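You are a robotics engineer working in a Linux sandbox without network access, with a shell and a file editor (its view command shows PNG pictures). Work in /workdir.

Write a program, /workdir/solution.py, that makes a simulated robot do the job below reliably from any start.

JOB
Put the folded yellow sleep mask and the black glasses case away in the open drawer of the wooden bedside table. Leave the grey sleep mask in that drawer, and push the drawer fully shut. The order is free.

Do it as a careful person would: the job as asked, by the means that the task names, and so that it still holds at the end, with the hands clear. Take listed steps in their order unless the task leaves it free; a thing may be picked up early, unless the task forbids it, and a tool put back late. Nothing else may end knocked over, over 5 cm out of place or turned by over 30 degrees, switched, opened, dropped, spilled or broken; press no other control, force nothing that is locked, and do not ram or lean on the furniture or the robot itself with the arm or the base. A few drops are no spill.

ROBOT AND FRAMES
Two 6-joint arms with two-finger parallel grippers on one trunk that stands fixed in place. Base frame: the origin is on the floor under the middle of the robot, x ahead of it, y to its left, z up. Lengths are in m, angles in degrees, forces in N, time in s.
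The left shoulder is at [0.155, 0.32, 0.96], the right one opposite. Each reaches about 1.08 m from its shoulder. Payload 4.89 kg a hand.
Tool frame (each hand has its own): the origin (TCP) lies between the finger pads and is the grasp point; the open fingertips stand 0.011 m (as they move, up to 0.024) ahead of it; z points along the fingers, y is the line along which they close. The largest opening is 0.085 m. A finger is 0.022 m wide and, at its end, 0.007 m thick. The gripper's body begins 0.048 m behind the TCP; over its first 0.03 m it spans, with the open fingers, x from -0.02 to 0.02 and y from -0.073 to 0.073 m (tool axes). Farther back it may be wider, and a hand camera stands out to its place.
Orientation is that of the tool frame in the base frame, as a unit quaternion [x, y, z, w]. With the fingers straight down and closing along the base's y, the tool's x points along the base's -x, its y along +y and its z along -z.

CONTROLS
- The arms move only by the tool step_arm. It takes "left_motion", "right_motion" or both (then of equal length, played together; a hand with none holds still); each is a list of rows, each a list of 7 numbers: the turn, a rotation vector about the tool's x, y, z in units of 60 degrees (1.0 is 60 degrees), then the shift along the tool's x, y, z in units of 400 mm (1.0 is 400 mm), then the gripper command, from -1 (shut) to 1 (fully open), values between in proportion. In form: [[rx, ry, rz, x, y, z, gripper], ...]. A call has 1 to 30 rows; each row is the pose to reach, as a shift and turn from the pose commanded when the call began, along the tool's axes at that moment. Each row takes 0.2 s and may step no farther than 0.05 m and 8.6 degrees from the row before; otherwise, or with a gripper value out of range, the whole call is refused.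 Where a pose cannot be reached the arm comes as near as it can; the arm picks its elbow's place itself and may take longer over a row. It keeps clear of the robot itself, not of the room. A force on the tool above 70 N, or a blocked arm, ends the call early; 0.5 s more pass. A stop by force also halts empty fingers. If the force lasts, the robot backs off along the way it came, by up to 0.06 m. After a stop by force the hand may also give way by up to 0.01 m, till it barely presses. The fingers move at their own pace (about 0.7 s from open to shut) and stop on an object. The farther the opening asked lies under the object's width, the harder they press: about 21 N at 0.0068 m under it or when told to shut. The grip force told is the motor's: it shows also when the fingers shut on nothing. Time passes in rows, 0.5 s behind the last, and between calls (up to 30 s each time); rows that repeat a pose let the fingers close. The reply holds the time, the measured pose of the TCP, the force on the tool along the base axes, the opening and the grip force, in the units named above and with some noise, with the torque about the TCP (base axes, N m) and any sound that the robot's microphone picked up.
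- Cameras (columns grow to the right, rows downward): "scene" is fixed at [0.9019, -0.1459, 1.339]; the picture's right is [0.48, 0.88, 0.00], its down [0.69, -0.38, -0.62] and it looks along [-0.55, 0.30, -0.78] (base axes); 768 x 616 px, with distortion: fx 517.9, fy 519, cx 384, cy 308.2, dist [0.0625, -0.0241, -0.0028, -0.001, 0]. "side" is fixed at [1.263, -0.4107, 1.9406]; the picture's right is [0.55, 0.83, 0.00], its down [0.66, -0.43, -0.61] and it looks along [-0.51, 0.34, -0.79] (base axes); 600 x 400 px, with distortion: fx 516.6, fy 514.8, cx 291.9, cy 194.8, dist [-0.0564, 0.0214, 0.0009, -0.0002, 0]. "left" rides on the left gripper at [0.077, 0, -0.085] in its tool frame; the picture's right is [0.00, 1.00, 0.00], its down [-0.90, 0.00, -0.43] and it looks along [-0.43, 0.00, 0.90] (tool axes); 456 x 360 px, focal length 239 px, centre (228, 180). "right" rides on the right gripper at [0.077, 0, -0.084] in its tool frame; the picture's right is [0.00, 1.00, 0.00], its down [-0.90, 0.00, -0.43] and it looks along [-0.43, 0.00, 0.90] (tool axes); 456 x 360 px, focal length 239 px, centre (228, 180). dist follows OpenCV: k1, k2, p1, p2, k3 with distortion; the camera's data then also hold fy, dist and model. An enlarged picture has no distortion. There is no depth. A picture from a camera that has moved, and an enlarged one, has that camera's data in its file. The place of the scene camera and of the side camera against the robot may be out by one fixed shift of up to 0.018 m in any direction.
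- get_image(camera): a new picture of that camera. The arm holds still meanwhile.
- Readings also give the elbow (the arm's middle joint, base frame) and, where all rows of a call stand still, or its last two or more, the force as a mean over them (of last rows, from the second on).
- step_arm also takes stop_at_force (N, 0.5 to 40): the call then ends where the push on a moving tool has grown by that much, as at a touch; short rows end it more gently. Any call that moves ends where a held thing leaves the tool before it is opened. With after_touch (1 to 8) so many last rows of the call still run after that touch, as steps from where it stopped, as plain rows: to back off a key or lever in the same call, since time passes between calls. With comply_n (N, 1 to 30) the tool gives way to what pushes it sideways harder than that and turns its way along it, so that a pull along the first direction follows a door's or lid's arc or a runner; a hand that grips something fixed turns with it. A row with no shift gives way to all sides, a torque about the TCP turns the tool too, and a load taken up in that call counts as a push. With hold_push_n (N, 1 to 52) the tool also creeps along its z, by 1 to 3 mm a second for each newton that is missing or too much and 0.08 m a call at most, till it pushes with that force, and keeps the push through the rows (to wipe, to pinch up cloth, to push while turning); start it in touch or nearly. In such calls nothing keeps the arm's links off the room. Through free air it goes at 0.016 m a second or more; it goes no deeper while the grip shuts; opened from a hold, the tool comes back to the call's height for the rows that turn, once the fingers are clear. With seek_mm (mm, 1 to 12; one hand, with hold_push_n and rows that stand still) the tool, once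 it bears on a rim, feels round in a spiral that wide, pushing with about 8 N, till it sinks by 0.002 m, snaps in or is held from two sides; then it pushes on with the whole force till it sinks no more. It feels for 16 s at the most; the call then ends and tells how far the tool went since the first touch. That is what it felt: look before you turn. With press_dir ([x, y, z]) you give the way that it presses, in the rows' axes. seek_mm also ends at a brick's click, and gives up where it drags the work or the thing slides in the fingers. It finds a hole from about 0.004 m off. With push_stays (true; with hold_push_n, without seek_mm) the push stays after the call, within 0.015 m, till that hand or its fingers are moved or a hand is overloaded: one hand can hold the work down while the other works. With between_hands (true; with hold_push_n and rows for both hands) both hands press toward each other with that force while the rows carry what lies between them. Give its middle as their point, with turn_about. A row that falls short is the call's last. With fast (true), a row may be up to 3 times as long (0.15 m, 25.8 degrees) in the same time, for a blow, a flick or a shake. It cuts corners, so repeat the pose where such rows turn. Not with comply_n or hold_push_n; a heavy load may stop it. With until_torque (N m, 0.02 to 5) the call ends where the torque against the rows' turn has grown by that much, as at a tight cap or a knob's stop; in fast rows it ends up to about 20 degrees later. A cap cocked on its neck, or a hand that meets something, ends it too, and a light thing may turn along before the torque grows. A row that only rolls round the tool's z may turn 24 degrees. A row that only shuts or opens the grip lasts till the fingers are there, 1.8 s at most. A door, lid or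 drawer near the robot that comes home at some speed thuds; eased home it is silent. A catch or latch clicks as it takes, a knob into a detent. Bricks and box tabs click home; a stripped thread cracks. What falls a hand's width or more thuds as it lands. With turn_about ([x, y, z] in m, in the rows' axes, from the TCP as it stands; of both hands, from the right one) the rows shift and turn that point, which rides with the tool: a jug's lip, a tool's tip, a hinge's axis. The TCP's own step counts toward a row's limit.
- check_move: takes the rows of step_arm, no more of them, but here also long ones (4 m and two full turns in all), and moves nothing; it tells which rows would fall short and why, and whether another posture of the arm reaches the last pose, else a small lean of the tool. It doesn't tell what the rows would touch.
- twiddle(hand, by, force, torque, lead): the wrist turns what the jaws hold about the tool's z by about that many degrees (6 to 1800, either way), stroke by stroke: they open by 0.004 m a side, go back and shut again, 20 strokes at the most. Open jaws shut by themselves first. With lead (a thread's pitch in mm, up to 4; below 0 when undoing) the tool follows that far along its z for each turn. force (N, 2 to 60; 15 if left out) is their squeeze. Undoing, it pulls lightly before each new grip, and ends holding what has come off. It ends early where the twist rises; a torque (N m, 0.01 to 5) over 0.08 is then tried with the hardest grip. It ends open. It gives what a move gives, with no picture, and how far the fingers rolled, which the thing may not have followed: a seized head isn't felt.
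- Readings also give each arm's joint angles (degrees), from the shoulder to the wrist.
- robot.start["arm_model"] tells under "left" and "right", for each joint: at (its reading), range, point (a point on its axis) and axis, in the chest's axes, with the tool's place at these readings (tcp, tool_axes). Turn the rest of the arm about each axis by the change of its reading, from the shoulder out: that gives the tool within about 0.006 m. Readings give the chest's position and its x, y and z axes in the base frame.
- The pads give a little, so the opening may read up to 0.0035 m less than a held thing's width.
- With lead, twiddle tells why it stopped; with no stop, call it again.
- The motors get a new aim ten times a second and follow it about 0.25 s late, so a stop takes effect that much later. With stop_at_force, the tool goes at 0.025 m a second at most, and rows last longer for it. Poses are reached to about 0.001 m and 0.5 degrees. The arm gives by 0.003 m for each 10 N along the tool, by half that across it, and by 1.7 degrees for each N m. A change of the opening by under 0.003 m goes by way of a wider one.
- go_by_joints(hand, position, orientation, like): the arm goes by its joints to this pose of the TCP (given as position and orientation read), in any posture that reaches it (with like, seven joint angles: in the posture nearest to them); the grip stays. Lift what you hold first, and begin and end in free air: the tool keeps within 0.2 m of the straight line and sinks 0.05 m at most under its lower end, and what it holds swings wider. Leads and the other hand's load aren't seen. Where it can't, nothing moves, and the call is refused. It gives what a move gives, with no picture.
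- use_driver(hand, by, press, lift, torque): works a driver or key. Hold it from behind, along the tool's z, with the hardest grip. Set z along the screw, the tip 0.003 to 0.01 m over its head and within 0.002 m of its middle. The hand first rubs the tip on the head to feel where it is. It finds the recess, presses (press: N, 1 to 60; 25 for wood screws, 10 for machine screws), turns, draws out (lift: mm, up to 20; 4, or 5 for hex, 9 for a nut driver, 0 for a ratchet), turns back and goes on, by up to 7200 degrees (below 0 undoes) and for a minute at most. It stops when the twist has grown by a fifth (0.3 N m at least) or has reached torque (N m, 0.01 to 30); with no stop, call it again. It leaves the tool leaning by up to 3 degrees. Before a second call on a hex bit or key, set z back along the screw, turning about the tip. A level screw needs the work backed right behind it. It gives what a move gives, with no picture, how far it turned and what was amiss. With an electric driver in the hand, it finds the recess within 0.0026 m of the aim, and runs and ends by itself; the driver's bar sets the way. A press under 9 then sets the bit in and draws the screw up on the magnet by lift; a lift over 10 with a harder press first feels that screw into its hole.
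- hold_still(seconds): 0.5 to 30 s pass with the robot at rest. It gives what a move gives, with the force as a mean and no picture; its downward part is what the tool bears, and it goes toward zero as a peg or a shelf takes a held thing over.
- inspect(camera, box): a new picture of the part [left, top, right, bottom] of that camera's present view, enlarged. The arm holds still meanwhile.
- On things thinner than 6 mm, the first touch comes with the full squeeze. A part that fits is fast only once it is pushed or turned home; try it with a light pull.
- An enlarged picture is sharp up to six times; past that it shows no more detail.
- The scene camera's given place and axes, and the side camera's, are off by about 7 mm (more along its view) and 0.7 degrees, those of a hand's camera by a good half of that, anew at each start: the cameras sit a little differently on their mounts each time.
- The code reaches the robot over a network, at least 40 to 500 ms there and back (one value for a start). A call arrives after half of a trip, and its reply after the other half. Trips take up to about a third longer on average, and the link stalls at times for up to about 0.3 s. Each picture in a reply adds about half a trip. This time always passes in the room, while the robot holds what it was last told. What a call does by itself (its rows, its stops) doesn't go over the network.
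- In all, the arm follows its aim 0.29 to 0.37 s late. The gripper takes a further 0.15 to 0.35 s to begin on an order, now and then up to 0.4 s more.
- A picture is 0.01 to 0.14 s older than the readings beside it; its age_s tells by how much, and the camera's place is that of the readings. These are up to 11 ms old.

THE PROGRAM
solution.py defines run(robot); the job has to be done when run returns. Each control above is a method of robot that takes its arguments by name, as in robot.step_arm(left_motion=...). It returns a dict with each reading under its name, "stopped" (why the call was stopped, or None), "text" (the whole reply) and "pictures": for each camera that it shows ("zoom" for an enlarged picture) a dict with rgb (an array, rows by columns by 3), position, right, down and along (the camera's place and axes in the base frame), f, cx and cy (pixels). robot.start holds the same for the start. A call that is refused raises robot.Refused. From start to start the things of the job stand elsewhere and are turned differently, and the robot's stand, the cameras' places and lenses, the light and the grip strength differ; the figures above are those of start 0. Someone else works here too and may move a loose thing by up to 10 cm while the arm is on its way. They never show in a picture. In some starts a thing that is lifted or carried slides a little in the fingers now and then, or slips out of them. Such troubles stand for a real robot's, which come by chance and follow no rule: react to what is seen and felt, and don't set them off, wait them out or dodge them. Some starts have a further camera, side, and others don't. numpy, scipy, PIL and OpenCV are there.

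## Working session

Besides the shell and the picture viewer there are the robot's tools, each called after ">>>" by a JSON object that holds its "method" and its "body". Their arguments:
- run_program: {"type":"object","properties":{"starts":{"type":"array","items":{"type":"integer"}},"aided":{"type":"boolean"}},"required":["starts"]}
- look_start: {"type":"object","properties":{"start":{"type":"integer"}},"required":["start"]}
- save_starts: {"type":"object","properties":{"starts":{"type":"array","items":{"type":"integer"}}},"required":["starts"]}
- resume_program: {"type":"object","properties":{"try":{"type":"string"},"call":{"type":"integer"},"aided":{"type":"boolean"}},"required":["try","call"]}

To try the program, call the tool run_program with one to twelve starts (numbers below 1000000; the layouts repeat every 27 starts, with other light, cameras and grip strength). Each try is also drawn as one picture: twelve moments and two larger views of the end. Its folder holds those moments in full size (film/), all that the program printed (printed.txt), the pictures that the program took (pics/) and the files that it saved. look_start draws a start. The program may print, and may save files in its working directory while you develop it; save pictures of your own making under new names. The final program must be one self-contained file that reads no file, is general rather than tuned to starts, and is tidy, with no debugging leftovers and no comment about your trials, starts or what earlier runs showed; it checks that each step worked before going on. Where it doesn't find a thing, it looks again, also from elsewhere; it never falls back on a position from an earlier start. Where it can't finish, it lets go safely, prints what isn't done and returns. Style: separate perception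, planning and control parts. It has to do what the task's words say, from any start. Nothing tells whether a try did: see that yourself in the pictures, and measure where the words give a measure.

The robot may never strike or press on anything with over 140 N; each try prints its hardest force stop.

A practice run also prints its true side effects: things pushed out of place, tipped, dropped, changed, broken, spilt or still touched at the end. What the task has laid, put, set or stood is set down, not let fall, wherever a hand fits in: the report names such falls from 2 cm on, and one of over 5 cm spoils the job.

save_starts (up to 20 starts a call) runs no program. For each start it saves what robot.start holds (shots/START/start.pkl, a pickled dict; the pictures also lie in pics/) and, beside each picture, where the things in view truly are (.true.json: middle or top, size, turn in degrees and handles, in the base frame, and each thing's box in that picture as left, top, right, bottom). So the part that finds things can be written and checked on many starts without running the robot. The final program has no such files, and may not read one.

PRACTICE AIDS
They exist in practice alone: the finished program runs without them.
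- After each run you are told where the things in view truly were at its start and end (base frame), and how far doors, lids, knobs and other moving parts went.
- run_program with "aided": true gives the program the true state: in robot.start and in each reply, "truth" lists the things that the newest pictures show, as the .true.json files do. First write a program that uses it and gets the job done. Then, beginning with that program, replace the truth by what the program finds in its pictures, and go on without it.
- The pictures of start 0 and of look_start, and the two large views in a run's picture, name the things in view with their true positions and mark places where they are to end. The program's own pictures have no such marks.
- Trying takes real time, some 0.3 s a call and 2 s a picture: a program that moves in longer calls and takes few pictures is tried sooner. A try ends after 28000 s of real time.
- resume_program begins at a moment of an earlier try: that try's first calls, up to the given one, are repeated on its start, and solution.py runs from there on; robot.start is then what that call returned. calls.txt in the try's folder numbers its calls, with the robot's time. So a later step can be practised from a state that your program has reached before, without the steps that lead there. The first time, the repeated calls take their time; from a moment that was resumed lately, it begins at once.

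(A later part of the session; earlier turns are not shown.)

```bash
cd /workdir; cat parts/1_perception.py
```

```text
# ======================================================================================
# Perception
# ======================================================================================

class Camera:
    """A pinhole camera with OpenCV's lens distortion."""

    def __init__(self, picture, correction=np.zeros(6)):
        """`correction` is a shift and a rotation vector in the camera's own axes."""
        axes = np.stack([picture["right"], picture["down"], picture["along"]], 1)
        self.origin = np.asarray(picture["position"]) + axes @ correction[:3]
        self.axes = axes @ Rotation.from_rotvec(correction[3:]).as_matrix()
        self.focal = np.array([picture["f"], picture.get("fy", picture["f"])])
        self.centre = np.array([picture["cx"], picture["cy"]])
        self.lens = picture.get("dist")

    def depth(self, points):
        return (points - self.origin) @ self.axes[:, 2]

    def project(self, points):
        local = (points - self.origin) @ self.axes
        flat = local[..., :2] / np.maximum(local[..., 2:], 1e-3)
        if self.lens is not None:
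            k1, k2, p1, p2, k3 = self.lens
            x, y = flat[..., 0], flat[..., 1]
            r2 = np.minimum(x * x + y * y, 1.5)
            radial = 1 + r2 * (k1 + r2 * (k2 + r2 * k3))
            flat = np.stack([x * radial + 2 * p1 * x * y + p2 * (r2 + 2 * x * x),
                             y * radial + 2 * p2 * x * y + p1 * (r2 + 2 * y * y)], -1)
        return np.clip(flat * self.focal + self.centre, -1e4, 1e4)


HandState = namedtuple("HandState", "position axes pose opening")


def sample(image, pixels):
    """The image's values at the pixels; zero outside of it."""
    grid = (pixels - 0.5).astype(np.float32).reshape(-1, pixels.shape[-2], 2)
    values = cv2.remap(image, grid, None, cv2.INTER_LINEAR)
    return values.reshape(pixels.shape[:-1] + image.shape[2:])


def fill_hull(image, pixels, value):
    hull = cv2.convexHull(np.round((pixels - 0.5) * 16).astype(np.int32))
    cv2.fillConvexPoly(image, hull, value, shift=4)


class View:
    """A picture, its camera, and the part of it that the robot does not cover."""

    def __init__(self, name, picture, hands, correction=np.zeros(6)):
        self.picture, self.hand = picture, hands.get(name)
        self.camera = Camera(picture, correction)
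        self.rgb = cv2.GaussianBlur(picture["rgb"].astype(np.float32), (0, 0), 0.7)
        self.log_rgb = np.log(self.rgb + 12)
        self.free = np.zeros(self.rgb.shape[:2], np.float32)
        self.free[3:-3, 3:-3] = 1
        for hand, state in hands.items():
            if hand == name:
                self._cover_fingers(state)
            else:
                self._cover_arm(arm_posture(hand, state.pose))

    def _cover_fingers(self, state):
        self.free[-20:] = 0
        for corners in box_points(finger_boxes(state.opening)):
            fill_hull(self.free, self.camera.project(corners @ state.axes.T + state.position), 0)

    def _cover_arm(self, posture):
        centres = posture.centres[0]
        for pixel, depth, radius in zip(self.camera.project(centres), self.camera.depth(centres),
                                        posture.radii):
            if depth > radius:
                size = int((radius + 0.015) * self.camera.focal[0] / depth)
                cv2.circle(self.free, (int(pixel[0]), int(pixel[1])), size, 0, -1)

    def shows(self, table, points):
        """Which points of the table frame are in sight."""
        eye = table.from_base(self.camera.origin)
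        seen = sample(self.free, self.camera.project(table.to_base(points))) > 0.99
        rays = np.where(abs(points - eye) < 1e-9, 1e-9, points - eye)
        for box in table.boxes():
            near, far = (box[:3] + 0.001 - eye) / rays, (box[3:] - 0.001 - eye) / rays
            enter, leave = np.minimum(near, far).max(-1), np.maximum(near, far).min(-1)
            seen &= (enter > leave) | (enter > 1) | (leave < 0)
        return seen


def ramp(value, middle, half_width):
    """A soft yes (+1) or no (-1) to `value` > `middle`."""
    return np.clip((value - middle) / half_width, -1, 1)


def warmth(rgb):
    """High for wood, near zero for anything black or grey."""
    return (rgb[..., 0] - rgb[..., 2]) / (rgb[..., 0] + rgb[..., 2] + 10)


def redness(rgb):
    return 1 - (rgb[..., 1] + 3) / (rgb[..., 0] + 3)


def best_match(layers, paint, yaws, radius, cell, allowed=True):
    """Slide and turn a pattern over maps; returns (score, row, column, yaw) of the best fit.

    `paint(x, y)` gives one weight image for each layer from coordinates in the pattern's frame.
    """
    steps = np.arange(-round(radius / cell), round(radius / cell) + 1) * cell
    rows, columns = np.meshgrid(steps, steps, indexing="ij")
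    best = (-np.inf, 0, 0, 0)
    for yaw in yaws:
        c, s = np.cos(np.radians(yaw)), np.sin(np.radians(yaw))
        kernels = paint(c * rows + s * columns, c * columns - s * rows)
        score = sum(cv2.filter2D(np.float32(layer), -1, np.float32(kernel),
                                 borderType=cv2.BORDER_CONSTANT)
                    for layer, kernel in zip(layers, kernels))
        score = np.where(allowed, score, -np.inf)
        best = max(best, (score.max(), *np.unravel_index(score.argmax(), score.shape), yaw))
    return best


def unit(weights):
    return weights / weights.sum()


# ---- The table -----------------------------------------------------------------------

def find_table(views):
    """Rough place of the table: a wooden top with a drawer's outline standing out in front."""
    cell, slide, middle = 0.01, 0.2, 0.1
    xs, ys = np.arange(0, 1.4, cell), np.arange(-1.2, 1.2, cell)
    layers = np.zeros((5, len(xs), len(ys)))
    for view, (layer, z) in product(views, ((1, TOP_Z), (3, PANEL_Z))):
        pixels = view.camera.project(np.stack(np.meshgrid(xs, ys, [z], indexing="ij"), -1)[:, :, 0])
        rgb, free = sample(cv2.blur(view.rgb, (3, 3)), pixels), sample(view.free, pixels)
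        seen = cv2.erode(free, np.ones((3, 3))) > 0.99
        wood = np.minimum(ramp(warmth(rgb), 0.42, 0.1), ramp(-redness(rgb), -0.42, 0.04))
        glow = np.log(np.maximum(rgb[..., 0] - rgb[..., 2], 0) + 15)
        slope = np.array(np.gradient(glow)) * seen
        trust = 1.0 if view.hand else 0.4
        layers[layer:layer + 2] += trust * slope / (np.hypot(*slope) + 0.1)
        if z == TOP_Z:
            layers[0] += trust * wood * seen

    def paint(x, y):
        u = x + middle
        top = (u > 0) & (u < TOP_DEPTH) & (abs(y) < TOP_HALF)
        drawer = (u > PANEL_U - slide) & (u < 0.1) & (abs(y) < 0.19)
        kernels = [0.3 * unit(top)]
        for shape, part, weight in ((top, 1, 1.0), (drawer, u < -0.02, 0.5)):
            slope = np.array(np.gradient(cv2.GaussianBlur(np.float32(shape), (0, 0), 0.8))) * part
            kernels += list(weight * slope / np.hypot(*slope).sum())
        return kernels

    score, row, column, yaw = best_match(layers, paint, range(-120, 121, 3), 0.4, cell)
    x, y, _ = [xs[row], ys[column], 0] - middle * turn(yaw)[:, 0]
    return Table(x, y, yaw, slide), score


def edge_samples(segments, spacing):
    """Points along the segments, each paired with a point a little farther on: (n, 2, 3)."""
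    pairs = []
    for a, b in np.array(segments, float):
        length = np.linalg.norm(b - a)
        points = np.linspace(a, b, max(2, round(length / spacing)))
        pairs.append(np.stack([points, points + 0.001 * (b - a) / length], 1))
    return np.vstack(pairs)


def mirrored(segments):
    """The segments and their mirror images, which keep the same side on their left."""
    return list(segments) + [np.multiply([b, a], [1, -1, 1]) for a, b in segments]


# Seen from above, the table's edges have the brighter wood on their left.
BODY_EDGES = edge_samples(mirrored([
    [(0, 0.2, TOP_Z), (0, 0.005, TOP_Z)],
    [(0.33, TOP_HALF, TOP_Z), (0.05, TOP_HALF, TOP_Z)],
    [(TOP_DEPTH, 0.005, TOP_Z), (TOP_DEPTH, 0.19, TOP_Z)],
    [(-0.025, SIDE_OUTER, SIDE_Z), (-0.14, SIDE_OUTER, SIDE_Z)]]), 0.008)
PANEL_EDGES = edge_samples(mirrored([
    [(PANEL_U, 0.19, PANEL_Z), (PANEL_U, 0.025, PANEL_Z)],
    [(PANEL_U + PANEL_THICK, 0.005, PANEL_Z), (PANEL_U + PANEL_THICK, 0.165, PANEL_Z)]]), 0.012)
PAD_EDGES = edge_samples(mirrored([
    [(0.0105, 0.0440, 0.009), (0.0105, 0.0480, 0.009)],
    [(0.0105, 0.0495, 0.006), (0.0105, 0.0495, 0.001)],
    [(0.006, 0.0425, 0.011), (-0.006, 0.0425, 0.011)],
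    [(-0.0103, 0.0425, 0.002), (-0.0103, 0.0425, -0.022)]]), 0.001)


def edge_pixels(camera, pairs):
    """Pixels of edge samples and the picture's unit normals toward the edges' left."""
    pixels = camera.project(pairs)
    step = pixels[..., 1, :] - pixels[..., 0, :]
    step /= np.linalg.norm(step, axis=-1, keepdims=True) + 1e-9
    return pixels[..., 0, :], step[..., ::-1] * [1, -1]


def edge_strength(view, pixels, normals, one_sided):
    """The step in colour across edges; if `one_sided`, only a step up toward the left counts."""
    step = sample(view.log_rgb, pixels + normals) - sample(view.log_rgb, pixels - normals)
    return step[..., 0] if one_sided else np.linalg.norm(step, axis=-1) / 1.7


def edge_support(view, camera, pairs, one_sided):
    strength = edge_strength(view, *edge_pixels(camera, pairs), one_sided)
    return np.tanh(strength / 0.3).mean(-1)


def snap_to_edges(view, camera, pairs, one_sided):
    """Where the picture's edges run near the samples: (which have one, pixels, normals)."""
    pixels, normals = edge_pixels(camera, pairs)
    offsets = np.arange(-3, 3.01, 0.125)
    strength = edge_strength(view, pixels + offsets[:, None, None] * normals, normals, one_sided)
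    found = (strength.max(0) > 0.08) & (abs(offsets[strength.argmax(0)]) < 3)
    peak = np.maximum(strength - 0.7 * strength.max(0), 0) + 1e-9
    return found, pixels + (offsets @ peak / peak.sum(0))[:, None] * normals, normals


def measure_table(view, rough):
    """Fit the table, its drawer and the hand camera's seat to the edges in a view from above.

    The open finger pads tie the camera to the hand.  Returns (table, camera correction), or None
    if the picture does not bear the fit out.
    """
    pads = PAD_EDGES @ view.hand.axes.T + view.hand.position
    given = Camera(view.picture)
    shifts = np.array(list(product(*[np.arange(-0.009, 0.009, 0.0005)] * 2, (-0.004, 0, 0.004))))
    support = edge_support(view, given, pads - (shifts @ given.axes.T)[:, None, None], False)
    correction = np.r_[shifts[support.argmax()], 0, 0, 0]
    camera = Camera(view.picture, correction)

    body = BODY_EDGES[view.shows(rough, BODY_EDGES[:, 0])]
    if len(body) < 30:
        return None
    moves = np.array(list(product(*[np.arange(-0.036, 0.037, 0.002)] * 2, [0])))
    yaws = rough.yaw + np.arange(-6, 7)
    support = np.array([edge_support(view, camera, moves[:, None, None] + Table(
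        rough.x, rough.y, yaw, 0).to_base(body), True) for yaw in yaws])
    best_yaw, best_move = np.unravel_index(support.argmax(), support.shape)
    table = Table(*(moves[best_move, :2] + [rough.x, rough.y]), yaws[best_yaw], rough.slide)
    slides = np.arange(0.03, 0.28, 0.001)
    panels = table.to_base(PANEL_EDGES - slides[:, None, None, None] * [1, 0, 0])
    slide = slides[edge_support(view, camera, panels, True).argmax()]

    def model(values):
        table = Table(*values[:4])
        edges = np.vstack([BODY_EDGES, PANEL_EDGES - [table.slide, 0, 0]])
        return table, Camera(view.picture, values[4:]), edges

    values = np.r_[table.x, table.y, table.yaw, slide, correction]
    likely_seat = np.repeat([0.004, 0.005], 3)
    for _ in range(3):
        table, camera, edges = model(values)
        in_sight = view.shows(table, edges[:, 0])
        found, targets, normals = map(np.concatenate, zip(
            snap_to_edges(view, camera, table.to_base(edges), True),
            snap_to_edges(view, camera, pads, False)))
        used = found & np.r_[in_sight, np.ones(len(pads), bool)]

        def misses(values):
            table, camera, edges = model(values)
            pixels = camera.project(np.vstack([table.to_base(edges[:, 0]), pads[:, 0]]))
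            return ((pixels - targets) * normals).sum(1)

        def residuals(values):
            softened = np.arcsinh(misses(values)[used] / 0.3) * 0.3
            return np.r_[softened / 2, values[4:] / likely_seat]

        values = least_squares(residuals, values, x_scale="jac").x
    agrees = (used & (abs(misses(values)) < 1.2))[:len(edges)]
    on_panel = np.arange(len(edges)) >= len(BODY_EDGES)
    for part in (on_panel, ~on_panel):
        if agrees[part].sum() < max(15, 0.5 * in_sight[part].sum()):
            return None
    return Table(*values[:4]), values[4:]


# ---- The loose things ------------------------------------------------------------------

SURE = 0.5      # least score at which a thing counts as found
Area = namedtuple("Area", "u_low u_high v_low v_high z")       # where to look for a thing
TABLE_TOP = Area(0.0, TOP_DEPTH, -TOP_HALF, TOP_HALF, TOP_Z)
BED = Area(-0.75, 0.30, -0.80, BED_EDGE, BED_Z)


def drawer_floor(table):
    return Area(table.front, 0.03, -SIDE_INNER, SIDE_INNER, DRAWER_Z)


def around(spot, reach):
    return Area(spot.u - reach, spot.u + reach, spot.v - reach, spot.v + reach, spot.z)


def outside_by(outline, x, y):
    """How far points lie outside of a convex outline; negative inside."""
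    sides = np.roll(outline, -1, 0) - outline
    normals = sides[:, ::-1] * [1, -1] / np.linalg.norm(sides, axis=1, keepdims=True)
    offsets = (normals * outline).sum(1)
    normals, offsets = normals * np.sign(offsets)[:, None], abs(offsets)
    return (np.stack([x, y], -1) @ normals.T - offsets).max(-1)


def colour_cue(thing, rgb, on_wood):
    """Per pixel, from -1 to 1: does it have the thing's colour?"""
    if thing is YELLOW_MASK:
        yellowness = (rgb[..., 1] - rgb[..., 2]) / (rgb[..., 1] + rgb[..., 2] + 10)
        return np.minimum(ramp(yellowness, 0.14, 0.05), ramp(-redness(rgb), -0.22, 0.05))
    if on_wood:
        return ramp(-warmth(rgb), -0.33, 0.1)
    return ramp(-rgb.max(-1), -55, 15)


def pattern(thing, x, y):
    """Weights for the colour cue and the darkness cue; a perfect match scores 1."""
    outside = outside_by(thing.outline, x, y)
    body, ring = np.clip(-outside / 0.003, 0, 1), np.clip(2 - abs(outside - 0.01) / 0.004, 0, 1)
    if thing is CASE:
        return [0.5 * unit(body) - 0.5 * unit(ring)]
    strap = np.clip((STRAP_WIDTH / 2 - abs(y)) / 0.003, 0, 1) * (outside < 0)
    cloth = body * np.clip((abs(y) - STRAP_WIDTH / 2) / 0.003, 0, 1)
    beside = cloth * (abs(y) < 1.5 * STRAP_WIDTH)
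    return [0.35 * unit(cloth) - 0.35 * unit(ring), 0.15 * unit(strap) - 0.15 * unit(beside)]


def find_thing(thing, view, table, area, known=()):
    """The best match for a thing lying in the area: (score up to 1, spot).

    The places of the `known` (thing, spot) pairs are left out.
    """
    cell, margin = (0.002 if area.u_high - area.u_low < 0.3 else 0.004), 0.1
    us = np.arange(area.u_low - margin, area.u_high + margin, cell)
    vs = np.arange(area.v_low - margin, area.v_high + margin, cell)
    z = area.z + (0.02 if thing is CASE else 0.014)
    points = np.stack(np.meshgrid(us, vs, [z], indexing="ij"), -1)[:, :, 0]
    seen = view.shows(table, points)
    if thing is CASE and area.z == BED_Z:
        seen &= points[..., 1] < BED_EDGE - 0.02
    for other, spot in known:
        local = (points - [spot.u, spot.v, 0]) @ turn(spot.yaw)
        seen &= outside_by(other.outline, local[..., 0], local[..., 1]) > 0
    if not seen.any():
        return 0.0, None
    rgb = sample(view.rgb, view.camera.project(table.to_base(points)))
    light = np.log(rgb.sum(-1) + 30)
    strap_size = round(2 * STRAP_WIDTH / cell)
    darkness = cv2.morphologyEx(light, cv2.MORPH_BLACKHAT, np.ones((strap_size, strap_size)))
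    layers = [colour_cue(thing, rgb, area.z != BED_Z) * seen, ramp(darkness, 0.35, 0.25) * seen]
    allowed = np.zeros_like(seen)
    allowed[round(margin / cell):-round(margin / cell), round(margin / cell):-round(margin / cell)] = 1

    def match(yaws):
        return best_match(layers, lambda x, y: pattern(thing, x, y), yaws, margin, cell, allowed)

    yaw = match(range(0, 180 if thing is CASE else 360, 10))[3]
    score, row, column, yaw = match(range(yaw - 6, yaw + 7, 2))
    return score, Spot(us[row], vs[column], area.z, yaw)


def case_surface():
    """Points on the glasses case, about its middle."""
    rise = np.radians(np.linspace(-90, 90, 9))
    return np.vstack([np.c_[rounded_rectangle(0.159 - 2 * shrink, CASE_WIDTH - 2 * shrink,
                                              0.027 - shrink), np.full(24, z)]
                      for shrink, z in zip(0.018 * (1 - np.cos(rise)), 0.02 * np.sin(rise))])


CASE_SURFACE = case_surface()


def fit_case_outline(view, place, start, steps, screens=()):
    """Adjust values until the case, put by `place(values)`, covers the grey part of the view.

    `screens` are the corners of solids that may hide a part of it.  Returns the values and how
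    well the outline agrees, from -1 to 1.
    """
    free = view.free.copy()
    for corners in screens:
        fill_hull(free, view.camera.project(corners), 0)
    cue = colour_cue(CASE, view.rgb, True) * free

    def covered(values):
        image = np.zeros(cue.shape, np.uint8)
        fill_hull(image, view.camera.project(place(values)), 1)
        return image > 0

    simplex = np.vstack([start, start + np.diag(steps)])
    values = minimize(lambda values: -cue[covered(values)].sum(dtype=float), start,
                      method="Nelder-Mead",
                      options=dict(initial_simplex=simplex, xatol=1e-2, fatol=1, maxfev=250)).x
    inside = covered(values)
    ring = (cv2.dilate(np.uint8(inside), np.ones((21, 21))) > 0) & ~inside
    return values, (cue[inside].sum() / (free[inside].sum() + 1)
                    - cue[ring].sum() / (free[ring].sum() + 1)) / 2


def measure_case(view, table, spot):
    """The spot of the lying case, corrected for the slant at which a near camera sees it."""
    def place(values):
        u, v, yaw = values
        return table.to_base(CASE_SURFACE @ turn(yaw).T + [u, v, spot.z + CASE.height / 2])

    screens = table.to_base(box_points(table.boxes()[:3])) if spot.z == DRAWER_Z else ()
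    (u, v, yaw), _ = fit_case_outline(view, place, np.array([spot.u, spot.v, spot.yaw]),
                                      [0.004, 0.004, 3], screens)
    return Spot(u, v, spot.z, yaw)


def loop_side(view, table, spot):
    """+1 if the case's wrist loop is on its left, -1 if on its right, 0 if it does not show."""
    contrasts = []
    for side in (1, -1):
        lines = np.array([np.c_[side * (CASE_LOOP + [0, shift]), np.full(len(CASE_LOOP), 0.02)]
                          for shift in np.arange(-0.006, 0.0075, 0.001)])
        pixels = view.camera.project(table.to_base(lines @ turn(spot.yaw).T + spot[:3]))
        light = sample(view.log_rgb, pixels)[..., 0]
        dip = np.minimum(light[:-6], light[6:]) - light[3:-3]
        contrasts.append((dip * sample(view.free, pixels[3:-3])).mean(1).max())
    left, right = contrasts
    return np.sign(left - right) if abs(left - right) > 0.1 else 0


def drawer_contents(view, table):
    """What lies in the drawer, as {name: (thing, spot)}.

    The case and the grey mask are alike in colour, so the clearest match is taken out first.
    """
    contents, sought = {}, [CASE, YELLOW_MASK, GREY_MASK]
    while sought:
        matches = [find_thing(thing, view, table, drawer_floor(table), contents.values())
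                   for thing in sought]
        best = np.argmax([score for score, _ in matches])
        thing, (score, spot) = sought.pop(best), matches[best]
        if score < SURE:
            break
        contents[thing.name] = thing, measure_case(view, table, spot) if thing is CASE else spot
    return contents
```

```bash
cd /workdir; cat parts/2_planning.py
```

```text
# ======================================================================================
# Planning
# ======================================================================================

TRAVEL_Z = 0.58         # an empty hand passes over everything at this height
CARRY_Z = 0.545         # a held thing just clears the table's posts at this one
WIDE_OPEN = 0.262       # with the drawer this far out, all three things fit side by side
PUSH, PULL = 1, -1
CAMERA_SEAT = np.array([0.077, 0, -0.085])
DIRECTIONS = np.array([turn(angle)[:2, 0] for angle in range(0, 360, 10)])

# Height of the TCP over the support when a thing is taken and when it is set down, and the opening
# at which it is let go.
Handling = namedtuple("Handling", "take set_down release")
HANDLING = {CASE.name: Handling(0.0265, 0.0265, 0.080),
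            YELLOW_MASK.name: Handling(0.0165, 0.032, 0.070)}

# How the hand takes a thing: turned by `flip` against it, tilted, and shifted `along` its length.
Grip = namedtuple("Grip", "flip cant lean along", defaults=[0, 0, 0])
# A thing in the hand: its outline about the TCP (x toward the camera side) and the height of the
# TCP over the support when it is set down.
Load = namedtuple("Load", "thing outline height")
Places = namedtuple("Places", "poses merits extents")


def raised(pose, by):
    return pose + [0, 0, by, 0, 0, 0]


def drawn_back(pose, by):
    """The pose moved back along the fingers."""
    return pose - by * np.r_[tool_axes(pose[3:])[:, 2], 0, 0, 0]


def at_height(pose, z):
    return raised(pose, z - pose[2])


def laid_out(outline, u, v, yaw):
    return outline @ turn(yaw)[:2, :2].T + [u, v]


def as_load(thing, flip):
    return Load(thing, laid_out(thing.footprint, 0, 0, flip), HANDLING[thing.name].set_down)


def extent(points):
    """How far the points reach in each of the DIRECTIONS."""
    return (points @ DIRECTIONS.T).max(-2)


def gap_between(extent_a, extent_b):
    return (-extent_a - np.roll(extent_b, len(DIRECTIONS) // 2, -1)).max(-1)


def spacing_merit(gap):
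    """Things should lie flat, well clear of walls and of each other."""
    return np.interp(gap, [-0.1, 0.01, 0.02, 0.035], [-0.5, -0.013, -0.003, 0])


def distance_to_boxes(points, boxes):
    beyond = np.maximum(boxes[:, :3] - points[..., None, :], points[..., None, :] - boxes[:, 3:])
    return (np.linalg.norm(np.maximum(beyond, 0), axis=-1) + np.minimum(beyond.max(-1), 0)).min(-1)


def interpolate(hand, start, goals, step):
    """Poses along straight lines, turning the way that keeps the last joint within its range."""
    path = [start]
    for goal in goals:
        ends = arm_posture(hand, [path[-1], goal])
        swing = np.diff(ends.heading - ends.roll)[0]
        change = goal - path[-1]
        change[3] = swing + wrap(change[3] - swing)
        count = int(max(np.linalg.norm(change[:3]) / step, np.linalg.norm(change[3:]) / 7)) + 1
        path += list(path[-1] + np.outer(np.arange(1, count + 1) / count, change))
    return np.array(path[1:])


class Planner:
    """Chooses poses and paths, given the table, the hands' poses and what the drawer holds."""

    def __init__(self, table, poses, contents):
        self.table, self.poses, self.contents = table, poses, contents

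    def leeway(self, hand, poses, mind_other_arm=True):
        """For each pose, the least of its margins to the arm's limits and to the surroundings."""
        arm = arm_posture(hand, poses)
        in_room, links = self.table.from_base(arm.centres), slice(-len(HAND_SPHERES))
        margins = [arm.slack,
                   (distance_to_boxes(in_room, TALL_ROOM) - arm.radii - 0.005).min(1),
                   (distance_to_boxes(in_room, LOW_ROOM) - arm.radii - 0.005)[:, links].min(1),
                   (distance_to_boxes(arm.centres, TRUNK) - arm.radii - 0.02).min(1)]
        if mind_other_arm:
            other = HANDS[1 - HANDS.index(hand)]
            margins.append(self._apart(arm, arm_posture(other, self.poses[other])) - 0.04)
        return np.min(margins, axis=0)

    @staticmethod
    def _apart(postures, other):
        """Distance from each of the postures to the single posture of the other arm."""
        between = np.linalg.norm(postures.centres[:, :, None] - other.centres[0], axis=-1)
        return (between - postures.radii[:, None] - other.radii).min((1, 2))

    def effort(self, hand, poses):
        """A rough measure of the way from the hand's pose to each of the poses."""
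        poses = np.atleast_2d(poses)
        roll = arm_posture(hand, poses).roll - arm_posture(hand, self.poses[hand]).roll
        return np.linalg.norm(poses[:, :3] - self.poses[hand][:3], axis=1) + abs(roll) / 300

    def route(self, hand, goal, lowest):
        """Waypoints to the goal that cross over at `lowest` or higher; None if there is no way."""
        start = self.poses[hand]
        if np.hypot(*(goal - start)[:2]) < 0.015 and abs(wrap(goal - start)[3:]).max() < 12:
            return [goal]
        first, last = (at_height(pose, max(pose[2], lowest)) for pose in (start, goal))
        detours = [[], [np.r_[first[:3], last[3:]]], [np.r_[last[:3], first[3:]]]]
        middle = (first + last)[:2] / 2 - ARM_BASE[hand][:2]
        for radius, z in product((0.55, 0.45, 0.65), (max(first[2], last[2]), 0.85)):
            hub = np.r_[ARM_BASE[hand][:2] + radius * middle / np.linalg.norm(middle), z]
            detours.append([np.r_[hub, first[3], 0, 0], np.r_[hub, last[3], 0, 0]])
        needed = min(self.leeway(hand, [start, goal]).min() - 0.003, 0)
        for detour in detours:
            waypoints = [first, *detour, last, goal]
            if self.leeway(hand, interpolate(hand, start, waypoints, 0.03)).min() >= needed:
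                return waypoints
        return None

    def _cheapest(self, hand, poses, costs):
        """Of the poses that the hand can get to with room to spare, the one that costs least."""
        leeway = self.leeway(hand, poses)
        costs = costs + 0.3 * self.effort(hand, poses) - 10 * np.minimum(leeway, 0.04)
        return next((poses[i] for i in np.argsort(costs)
                     if leeway[i] > 0 and self.route(hand, poses[i], TRAVEL_Z)), None)

    def lookout(self, hand, eye, toward_front=0):
        """A pose that puts the camera at `eye`, looking down or that far toward the front."""
        yaws = np.arange(0, 360, 15)
        leans = -12 + toward_front * np.cos(np.radians(yaws))
        tcp = eye - tool_axes(np.c_[yaws, 0 * yaws, leans]) @ CAMERA_SEAT
        poses = self.table.pose(*tcp.T, yaws, 0, leans)
        return self._cheapest(hand, poses, 0.3 * np.sin(np.radians(yaws)) ** 2)

    def rest(self, hand):
        """A pose in which this arm is out of the other's way; None if it has no way to one."""
        other = HANDS[1 - HANDS.index(hand)]
        work = [self.table.pose(u, v, z, 0)[:3] for u, v, z in (
            *product((-0.25, 0.05, 0.3), (-0.2, 0.2), (0.4, 0.7)), (-0.35, -0.45, 0.55))]
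        busy = arm_posture(other, np.c_[work, np.zeros((len(work), 3))])
        poses = np.array([[*(ARM_BASE[hand] + radius * turn(heading)[:, 0])[:2], 0.88,
                           heading + 180, 0, 0]
                          for heading, radius in product(range(-80, 81, 10), (0.38, 0.48))])
        apart = [self._apart(busy, arm_posture(hand, pose)).min() for pose in poses]
        return self._cheapest(hand, poses, -10 * np.minimum(apart, 0.15))

    def places(self, load, count):
        """A choice of ways to lower the load straight into the drawer, mostly of the roomier ones."""
        table, z = self.table, DRAWER_Z + load.height
        u, v = (grid.ravel() for grid in np.meshgrid(np.arange(table.front + 0.03, -0.03, 0.004),
                                                     np.arange(-0.13, 0.131, 0.005)))
        shift = np.c_[u, v] @ DIRECTIONS.T
        others = [extent(laid_out(thing.footprint, spot.u, spot.v, spot.yaw))
                  for thing, spot in self.contents.values()]
        found = []
        for yaw in range(0, 360, 6):
            hand = hand_points(HANDLING[load.thing.name].release) @ tool_axes([yaw, 0, 0]).T
            thing = laid_out(load.outline, 0, 0, yaw)
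            fingers, sunk, under_top = (np.vstack([thing, hand[hand[:, 2] < level - z, :2]])
                                        for level in (z, PANEL_Z + 0.005, TOP_Z + 0.005))
            room = np.min([u + sunk[:, 0].min() - table.front, -u - under_top[:, 0].max(),
                           SIDE_INNER + v + sunk[:, 1].min(), SIDE_INNER - v - sunk[:, 1].max()], 0)
            reach = shift + extent(fingers)
            gaps = np.array([room] + [gap_between(reach, other) for other in others])
            fits = gaps.min(0) > 0.003
            found.append((table.pose(u[fits], v[fits], z, yaw),
                          (spacing_merit(gaps).sum(0) + spacing_merit(room))[fits], reach[fits]))
        poses, merits, extents = map(np.concatenate, zip(*found))
        ranks = np.unique((np.linspace(0, 1, count, endpoint=False) ** 3 * len(poses)).astype(int))
        chosen = np.argsort(-merits)[ranks[:len(poses)]]
        return Places(poses[chosen], merits[chosen], extents[chosen])

    def best_place(self, hand, load):
        """(merit, pose) for setting the load down in the drawer; None if it can't be done."""
        poses, merits, extents = self.places(load, 2000)
        if not len(poses):
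            return None
        if load.thing is CASE and YELLOW_MASK.name not in self.contents:
            later = Places(*map(np.concatenate, zip(*(
                self.places(as_load(YELLOW_MASK, flip), 400) for flip in (0, 180)))))
            merits = merits + [(later.merits + spacing_merit(gap_between(one, later.extents))
                                ).max(initial=-1) for one in extents]
        leeway = np.minimum(self.leeway(hand, poses, False),
                            self.leeway(hand, raised(poses, CARRY_Z - poses[0, 2]), False))
        merits = np.where(leeway > 0.005, merits + 0.2 * np.minimum(leeway, 0.03), -np.inf)
        best = merits.argmax()
        return (merits[best], poses[best]) if np.isfinite(merits[best]) else None

    def grasp_pose(self, thing, spot, grip):
        height = HANDLING[thing.name].take
        if thing is CASE:
            hand = hand_points(CASE_WIDTH) @ tool_axes([0, grip.cant, grip.lean]).T
            height = max(height, 0.002 - hand[:, 2].min())
        tcp = spot[:3] + turn(spot.yaw) @ [grip.along, spot.aside, height]
        return self.table.pose(*tcp, spot.yaw + grip.flip, grip.cant, grip.lean)

    def _grasp_leeway(self, hand, pose):
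        return self.leeway(hand, [pose, drawn_back(pose, 0.09)], False).min()

    def grasp(self, thing, spot, hands):
        """(hand, grip) for taking the thing, upright if that can be; None if it is out of reach."""
        options = []
        for hand, flip in product(hands, (0, 180)):
            pose = self.grasp_pose(thing, spot, Grip(flip))
            leeway = self._grasp_leeway(hand, pose)
            place = leeway > 0.003 and self.best_place(hand, as_load(thing, flip))
            if place:
                worth = place[0] + 0.3 * min(leeway, 0.05) - 0.003 * self.effort(hand, pose)[0]
                options.append((worth, hand, Grip(flip)))
        return max(options)[1:] if options else self._tilted_grasp(thing, spot, hands)

    def _tilted_grasp(self, thing, spot, hands):
        tilts = [(0, lean, 0) for lean in (-24, -16, -8, 8, 16)]
        if thing is CASE:
            tilts = list(product((-20, -10, 0, 10, 20), (-30, -15, 0, 15), (-0.04, 0, 0.04)))
        options = []
        for hand, flip, tilt in product(hands, (0, 180), tilts):
            grip = Grip(flip, *tilt)
            leeway = self._grasp_leeway(hand, self.grasp_pose(thing, spot, grip))
            awkwardness = abs(grip.cant) / 20 + abs(grip.lean) / 100 + abs(grip.along) * 10
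            if leeway > 0 and any(tilt):
                options.append((100 * min(leeway, 0.012) - awkwardness, hand, grip))
        return max(options)[1:] if options else None

    def nearer_pose(self, hand, pose):
        """Where on the table's top to leave what is held at `pose`, to take it again upright."""
        u, v = np.array(list(product((0.09, 0.13), np.arange(-0.12, 0.121, 0.04)))).T
        poses = self.table.pose(u, v, pose[2], pose[3] - self.table.yaw)
        worth = (np.minimum(self.leeway(hand, poses, False), 0.04)
                 - 0.02 * np.linalg.norm((poses - pose)[:, :2], axis=1))
        return np.r_[poses[worth.argmax(), :3], pose[3:]]

    def front_pose(self, way, v, slide, short_by=0.0):
        """Shut fingers against the drawer's front, outside to PUSH and inside to PULL.

        The hand leans away from the robot's trunk at first and from the table's top at the end.
        """
        lean = np.interp(slide, [0, 0.18, WIDE_OPEN], [30, 0, -15])
        lead = (0.011 * np.cos(np.radians(lean))
                + max(0, way * fingertip(0) * np.sin(np.radians(lean))))
        face = PANEL_U - slide + (PANEL_THICK if way == PULL else 0)
        return self.table.pose(face - way * (lead + short_by), v, PANEL_Z - 0.003, 180, 0, lean)

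    def stroke(self, way, end):
        """(hand, v) for moving the drawer until it stands out by `end`; None if no hand can."""
        options = []
        for hand, v in product(HANDS, (-0.12, -0.06, 0.06, 0.12)):
            start = self.front_pose(way, v, self.table.slide, 0.02)
            poses = [at_height(start, TRAVEL_Z), start]
            poses += [self.front_pose(way, v, s) for s in np.linspace(self.table.slide, end, 8)]
            leeway = self.leeway(hand, poses, False).min()
            if leeway > 0:
                worth = min(leeway, 0.02) - 0.02 * abs(v) - 0.02 * self.effort(hand, start)[0]
                options.append((worth, hand, v))
        return max(options)[1:] if options else None
```

```bash
cd /workdir; cat parts/3_control.py
```

```text
# ======================================================================================
# Control
# ======================================================================================

class Setback(Exception):
    """A step did not work; it is worth another try."""


class Arm:
    """One arm with its gripper."""

    def __init__(self, robot, hand):
        self.robot, self.hand = robot, hand
        self._read(robot.start)
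        self.aim = FULL_OPEN            # the opening that is asked for
        self.load = None                # what it holds
        self.taken_at = None            # the pose in which it took that
        self.correction = np.zeros(6)   # of its camera's seat

    def _read(self, reply):
        position = np.array(reply[f"{self.hand}_position"])
        axes = Rotation.from_quat(reply[f"{self.hand}_orientation"]).as_matrix()
        self.pose = np.r_[position, tool_angles(axes)]
        self.opening = np.clip(reply[f"{self.hand}_grip_width"], 0, FULL_OPEN)
        self.state = HandState(position, axes, self.pose, self.opening)

    def _step(self, motions, openings, **options):
        """Play rows; returns why they were stopped, if they were."""
        grips = np.broadcast_to(2 * np.array(openings) / FULL_OPEN - 1, len(motions))
        options[f"{self.hand}_motion"] = np.c_[motions, grips].tolist()
        try:
            reply = self.robot.step_arm(**options)
        except self.robot.Refused as refusal:
            raise Setback(f"a move of the {self.hand} arm was refused: {refusal}") from refusal
        self._read(reply)
        if self.load and (self.opening < 0.003 or "left the tool" in (reply["stopped"] or "")):
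            name, self.load = self.load.thing.name, None
            raise Setback(f"the {name} slipped out of the fingers")
        return reply["stopped"]

    def move(self, goals, step=0.04, stop_at=None):
        """Go through the poses in straight lines; returns whether a touch ended the move."""
        path = interpolate(self.hand, self.pose, goals, step)
        path = np.vstack([path, path[-1], path[-1]])
        position, axes = self.state.position, self.state.axes
        options = {"stop_at_force": stop_at} if stop_at else {}
        for part in np.array_split(path, (len(path) - 1) // 22 + 1):
            turns = tool_axes(part[:, 3:])
            rows = np.c_[Rotation.from_matrix(axes.T @ turns).as_rotvec(degrees=True) / 60,
                         (part[:, :3] - position) @ axes / 0.4]
            stopped = self._step(rows, self.aim, **options)
            if stopped and stop_at:
                return True
            if stopped:
                raise Setback(f"the {self.hand} arm was stopped: {stopped}")
            position, axes = part[-1, :3], turns[-1]
        miss = self.pose - path[-1]
        if np.linalg.norm(miss[:3]) > 0.008 or abs(wrap(miss[3:])).max() > 4:
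            raise Setback(f"the {self.hand} arm fell short of its aim")
        return False

    def set_opening(self, opening, step=FULL_OPEN):
        """Open or shut the fingers, by about `step` in each row."""
        rows = max(1, int(abs(opening - self.opening) / step))
        openings = np.r_[np.linspace(self.opening, opening, rows + 1)[1:], [opening] * 3]
        self.aim = opening
        self._step(np.zeros((len(openings), 6)), openings)

    def open_fully(self):
        """The fingers ignore very small orders, so from nearly open they first draw in a little."""
        if self.aim == FULL_OPEN and self.opening > FULL_OPEN - 0.001:
            return
        if self.opening > FULL_OPEN - 0.004:
            self.set_opening(FULL_OPEN - 0.01)
        self.set_opening(FULL_OPEN)

    def pinch(self):
        """Shut the fingers while their tips slide lightly over cloth.

        The call is cut short whenever a tip loses touch for a moment; it then goes on from there.
        """
        self.aim = 0
        for _ in range(10):
            openings = np.r_[[self.opening] * 3, np.arange(self.opening - 0.0042, 0, -0.0042), [0] * 4]
            if not self._step(np.zeros((len(openings), 6)), openings, hold_push_n=4):
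                return


class Job:
    """Carries out the steps and checks each of them."""

    PATIENCE = 12       # how many setbacks it takes to give up

    def __init__(self, robot):
        self.robot = robot
        self.arms = {hand: Arm(robot, hand) for hand in HANDS}
        self.working = None         # the arm for which the other has made way
        self.table = None
        self.contents = {}          # name: (thing, spot) of what was last seen in the drawer
        self.drawer_seen_by = None  # the arm whose look into the drawer still holds
        self.shut = False

    @property
    def planner(self):
        poses = {hand: arm.pose for hand, arm in self.arms.items()}
        return Planner(self.table, poses, self.contents)

    # ---- Looking -----------------------------------------------------------------------

    def view(self, camera):
        picture = self.robot.get_image(camera=camera)["pictures"][camera]
        correction = self.arms[camera].correction if camera in HANDS else np.zeros(6)
        states = {hand: arm.state for hand, arm in self.arms.items()}
        return View(camera, picture, states, correction)

    def all_views(self):
        return [self.view(camera) for camera in self.robot.start["pictures"]]

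    def survey(self):
        """Find the table; if it is not plain to see, draw the hands up and back for a new look."""
        table, score = find_table(self.all_views())
        if score > 0.6:
            self.table = table
            return
        for hand, arm in self.arms.items():
            inward = ARM_BASE[hand][:2] - arm.pose[:2]
            inward *= max(0, 1 - 0.4 / np.linalg.norm(inward)) / 2
            arm.move([at_height(arm.pose + [*inward, 0, 0, 0, 0], min(arm.pose[2] + 0.1, 0.9))])
        raise Setback("the bedside table was not found")

    def look_from(self, arm, eye, toward_front=0):
        pose = self.planner.lookout(arm.hand, np.array(eye), toward_front)
        if pose is None:
            return None
        self.travel(arm, pose)
        arm.open_fully()
        return self.view(arm.hand)

    def look_into_drawer(self, arm):
        """Measure the table and note what lies in the drawer."""
        self.take_turn(arm)
        for behind, v, z in ((0.18, 0, 0.77), (0.17, -0.06, 0.73), (0.17, 0.06, 0.8), (0.13, 0, 0.85)):
            view = self.look_from(arm, (self.table.front + behind, v, z), 12)
            fit = view and (measure_table(view, self.table)
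                            or measure_table(view, find_table([view])[0]))
            if fit:
                break
        else:
            raise Setback("the drawer could not be measured")
        self.table, arm.correction = fit
        view.camera = Camera(view.picture, arm.correction)
        self.contents = drawer_contents(view, self.table)
        self.drawer_seen_by = arm

    def search(self, thing):
        """Where the thing lies, or None if it turns out to be in the drawer."""
        def best_in(views):
            # From afar, the dark gap beside the bed can pass for the case.
            matches = [(*find_thing(thing, view, self.table, area), view)
                       for view, area in product(views, (TABLE_TOP, BED))
                       if view.hand or thing is not CASE or area is not BED]
            sure = [(score + 0.3 * bool(view.hand), spot) for score, spot, view in matches
                    if score > SURE]
            return max(sure)[1] if sure else None

        spot = best_in(self.all_views())
        if spot:
            return spot
        for arm in sorted(self.arms.values(), key=lambda arm: arm is not self.working):
            self.look_into_drawer(arm)
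            if thing.name in self.contents:
                return None
            for u, v in ((0.18, 0), (-0.3, -0.42), (0.0, -0.45), (-0.55, -0.5)):
                view = self.look_from(arm, (u, v, 0.85))
                spot = view and best_in([view])
                if spot:
                    return spot
        raise Setback(f"the {thing.name} was not found")

    def look_again(self, arm, thing, spot):
        """The thing's spot as this hand's camera sees it now."""
        view = self.view(arm.hand)
        score, seen = find_thing(thing, view, self.table, around(spot, 0.12))
        if score < SURE - 0.1:
            raise Setback(f"the {thing.name} is not where it was")
        if thing is not CASE:
            return seen._replace(yaw=spot.yaw + wrap(seen.yaw - spot.yaw))
        if seen.z != BED_Z:
            seen = measure_case(view, self.table, seen)
        seen = seen._replace(yaw=spot.yaw + wrap(seen.yaw - spot.yaw, 180))
        return seen._replace(aside=0.005 * loop_side(view, self.table, seen) or spot.aside)

    # ---- Moving ------------------------------------------------------------------------

    def travel(self, arm, goal):
        lowest, step = (CARRY_Z, 0.025) if arm.load else (TRAVEL_Z, 0.04)
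        waypoints = self.planner.route(arm.hand, goal, lowest)
        if waypoints is None:
            raise Setback(f"there is no free way for the {arm.hand} arm")
        arm.move(waypoints, step)

    def take_turn(self, arm):
        """Have the other arm make way for this one."""
        if arm is self.working:
            return
        other = self.arms[HANDS[1 - HANDS.index(arm.hand)]]
        rest = self.planner.rest(other.hand)
        if rest is None:
            raise Setback(f"the {other.hand} arm cannot make way")
        self.travel(other, rest)
        self.working = arm

    def rise(self, arm):
        if arm.pose[2] < TOP_Z and arm.move([at_height(arm.pose, TOP_Z + 0.02)], 0.005, stop_at=12):
            raise Setback(f"the {arm.hand} hand caught on something while rising")
        arm.move([at_height(arm.pose, max(arm.pose[2], TRAVEL_Z))], 0.03)

    # ---- Putting things away -----------------------------------------------------------

    def line_up(self, arm, thing, spot):
        """Bring the open hand down around the thing, following it if it is moved meanwhile."""
        gaps = []
        for _ in range(12):
            if not gaps:
                grasp = self.planner.grasp(thing, spot, [arm.hand])
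                if grasp is None:
                    raise Setback(f"the {thing.name} is out of the {arm.hand} hand's reach")
                grip, gaps = grasp[1], [0.09, 0.04, 0]
            pose = self.planner.grasp_pose(thing, spot, grip)
            gap, seated = gaps.pop(0), True
            if gap > 0.05:
                self.travel(arm, drawn_back(pose, gap))
            elif gap:
                arm.move([drawn_back(pose, gap)], 0.02)
            elif thing is CASE:
                arm.move([drawn_back(pose, 0.04)])
                seated = not arm.move([pose], 0.003, stop_at=4)
            else:
                arm.move([drawn_back(pose, 0.04), drawn_back(pose, 0.016)], 0.01)
                seated = arm.move([drawn_back(pose, -0.014)], 0.002, stop_at=3)
                seated = seated and arm.pose[2] < pose[2] + 0.01
            before, spot = spot, self.look_again(arm, thing, spot)
            allowed = 0.03 if gap > 0.05 else 0.008
            if (not seated or np.hypot(spot.u - before.u, spot.v - before.v) > allowed
                    or abs(spot.yaw - before.yaw) > 12):
                arm.move([drawn_back(arm.pose, 0.09 - gap)], 0.02)
                gaps = []
            elif not gaps:
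                return grip
        raise Setback(f"the hand could not be lined up with the {thing.name}")

    def take_hold(self, arm, thing, grip):
        if thing is CASE:
            arm.set_opening(0.05, 0.005)
            arm.set_opening(0)
            held = -0.012 < arm.opening - CASE_WIDTH < 0.012
        else:
            arm.pinch()
            held = 0.003 < arm.opening < 0.03
        if not held:
            raise Setback(f"the fingers did not get a proper hold of the {thing.name}")
        arm.load, arm.taken_at = as_load(thing, grip.flip), arm.pose

    def bring_nearer(self, arm):
        """Shift a thing that could only be reached at a slant to where the hand can be upright."""
        goal = self.planner.nearer_pose(arm.hand, arm.pose)
        arm.move([raised(arm.pose, 0.01), raised(goal, 0.01)], 0.01)
        arm.move([goal], 0.002, stop_at=3)
        arm.load = None
        arm.set_opening(FULL_OPEN, 0.005)
        arm.move([drawn_back(arm.pose, 0.09)], 0.01)

    def lower(self, arm, pose):
        """Ease the load down; returns whether it came to rest at about the pose's height."""
        if arm.move([raised(pose, 0.012)], 0.005, stop_at=4):
            return arm.pose[2] < pose[2] + 0.022
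        arm.move([raised(pose, -0.004)], 0.0015, stop_at=3)
        return True

    def let_go(self, arm):
        """Open the fingers around the load and lift the hand straight up."""
        release, arm.load = HANDLING[arm.load.thing.name].release, None
        arm.set_opening(release, 0.008)
        self.rise(arm)

    def put_in(self, arm):
        """Carry the load over the drawer, set it down inside and let go."""
        self.drawer_seen_by = None
        arm.move([at_height(arm.pose, max(CARRY_Z, arm.pose[2] + 0.035))], 0.01)
        self.view(arm.hand)
        place = self.planner.best_place(arm.hand, arm.load)
        if place is None:
            raise Setback(f"the drawer has no room for the {arm.load.thing.name}")
        _, pose = place
        self.travel(arm, at_height(pose, CARRY_Z))
        self.view(arm.hand)
        if not self.lower(arm, pose):
            raise Setback(f"the {arm.load.thing.name} met something on its way into the drawer")
        self.view(arm.hand)
        self.let_go(arm)

    def stow(self, thing):
        spot = self.search(thing)
        if spot is None:
            return
        grasp = self.planner.grasp(thing, spot, HANDS)
        if grasp is None:
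            raise Setback(f"the {thing.name} is out of reach")
        arm = self.arms[grasp[0]]
        if self.drawer_seen_by is not arm:
            self.look_into_drawer(arm)
        grip = self.line_up(arm, thing, spot)
        self.take_hold(arm, thing, grip)
        if thing is CASE and grip != Grip(grip.flip):
            self.bring_nearer(arm)
            return
        self.put_in(arm)
        self.look_into_drawer(arm)
        if thing.name not in self.contents:
            raise Setback(f"the {thing.name} is not seen in the drawer")

    # ---- Working the drawer ------------------------------------------------------------

    def reach_for_front(self, way, end):
        """Bring shut fingers down beside the drawer's front; returns the arm and their v."""
        plan = self.planner.stroke(way, end)
        if plan is None:
            raise Setback("no hand can reach the drawer's front")
        arm, v = self.arms[plan[0]], plan[1]
        if self.drawer_seen_by is not arm:
            self.look_into_drawer(arm)
        start = self.planner.front_pose(way, v, self.table.slide, 0.02)
        arm.set_opening(0)
        self.travel(arm, raised(start, 0.05))
        self.drawer_seen_by = None
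        if arm.move([start], 0.005, stop_at=5):
            raise Setback("the fingers met something at the drawer's front")
        return arm, v

    def open_wider(self):
        arm, v = self.reach_for_front(PULL, WIDE_OPEN)
        arm.move([self.planner.front_pose(PULL, v, WIDE_OPEN)], 0.003, stop_at=12)
        self.back_off(arm, PULL)
        self.look_into_drawer(arm)
        if self.table.slide < WIDE_OPEN - 0.01:
            raise Setback("the drawer did not come out")

    def shut_drawer(self):
        arm, v = self.reach_for_front(PUSH, 0)
        planner = self.planner
        path = [planner.front_pose(PUSH, v, s) for s in np.linspace(self.table.slide, 0.015, 8)]
        blocked = (arm.move(path, 0.005, stop_at=20)
                   or arm.move([planner.front_pose(PUSH, v, -0.012)], 0.001, stop_at=10))
        short_by = (planner.front_pose(PUSH, v, 0) - arm.pose)[:3] @ turn(self.table.yaw)[:, 0]
        self.back_off(arm, PUSH)
        self.shut = blocked and short_by < 0.006
        if not self.shut:
            raise Setback("the drawer did not go fully shut")

    def back_off(self, arm, way):
        away = arm.pose - way * np.r_[0.03 * turn(self.table.yaw)[:, 0], 0, 0, 0]
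        arm.move([away, at_height(away, TRAVEL_Z)], 0.02)

    # ---- The job as a whole ------------------------------------------------------------

    def missing(self):
        return [thing for thing in (CASE, YELLOW_MASK) if thing.name not in self.contents]

    def next_step(self):
        if self.table is None:
            self.survey()
        elif self.working and not self.drawer_seen_by:
            self.look_into_drawer(self.working)
        elif not self.missing():
            self.shut_drawer()
        elif self.table.slide < WIDE_OPEN - 0.01:
            self.open_wider()
        else:
            self.stow(self.missing()[0])

    def recover(self):
        """Put any load back where it was taken and bring the hand, open, to a free height."""
        arm = self.working
        if arm is None:
            return
        if arm.load:
            self.rise(arm)
            self.travel(arm, raised(arm.taken_at, 0.05))
            self.lower(arm, arm.taken_at)
            self.let_go(arm)
        if arm.pose[2] > TOP_Z:
            arm.set_opening(FULL_OPEN, 0.01)
        self.rise(arm)

    def carry_out(self):
        setbacks, recovered = 0, True
        while not self.shut and setbacks < self.PATIENCE:
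            try:
                if not recovered:
                    self.recover()
                    recovered = True
                self.next_step()
            except Setback as setback:
                print(f"Setback: {setback}.")
                setbacks, recovered = setbacks + 1, False


def run(robot):
    job = Job(robot)
    job.carry_out()
    for thing in job.missing():
        print(f"Not done: the {thing.name} is not in the drawer.")
    if not job.shut:
        print("Not done: the drawer is not shut.")
```

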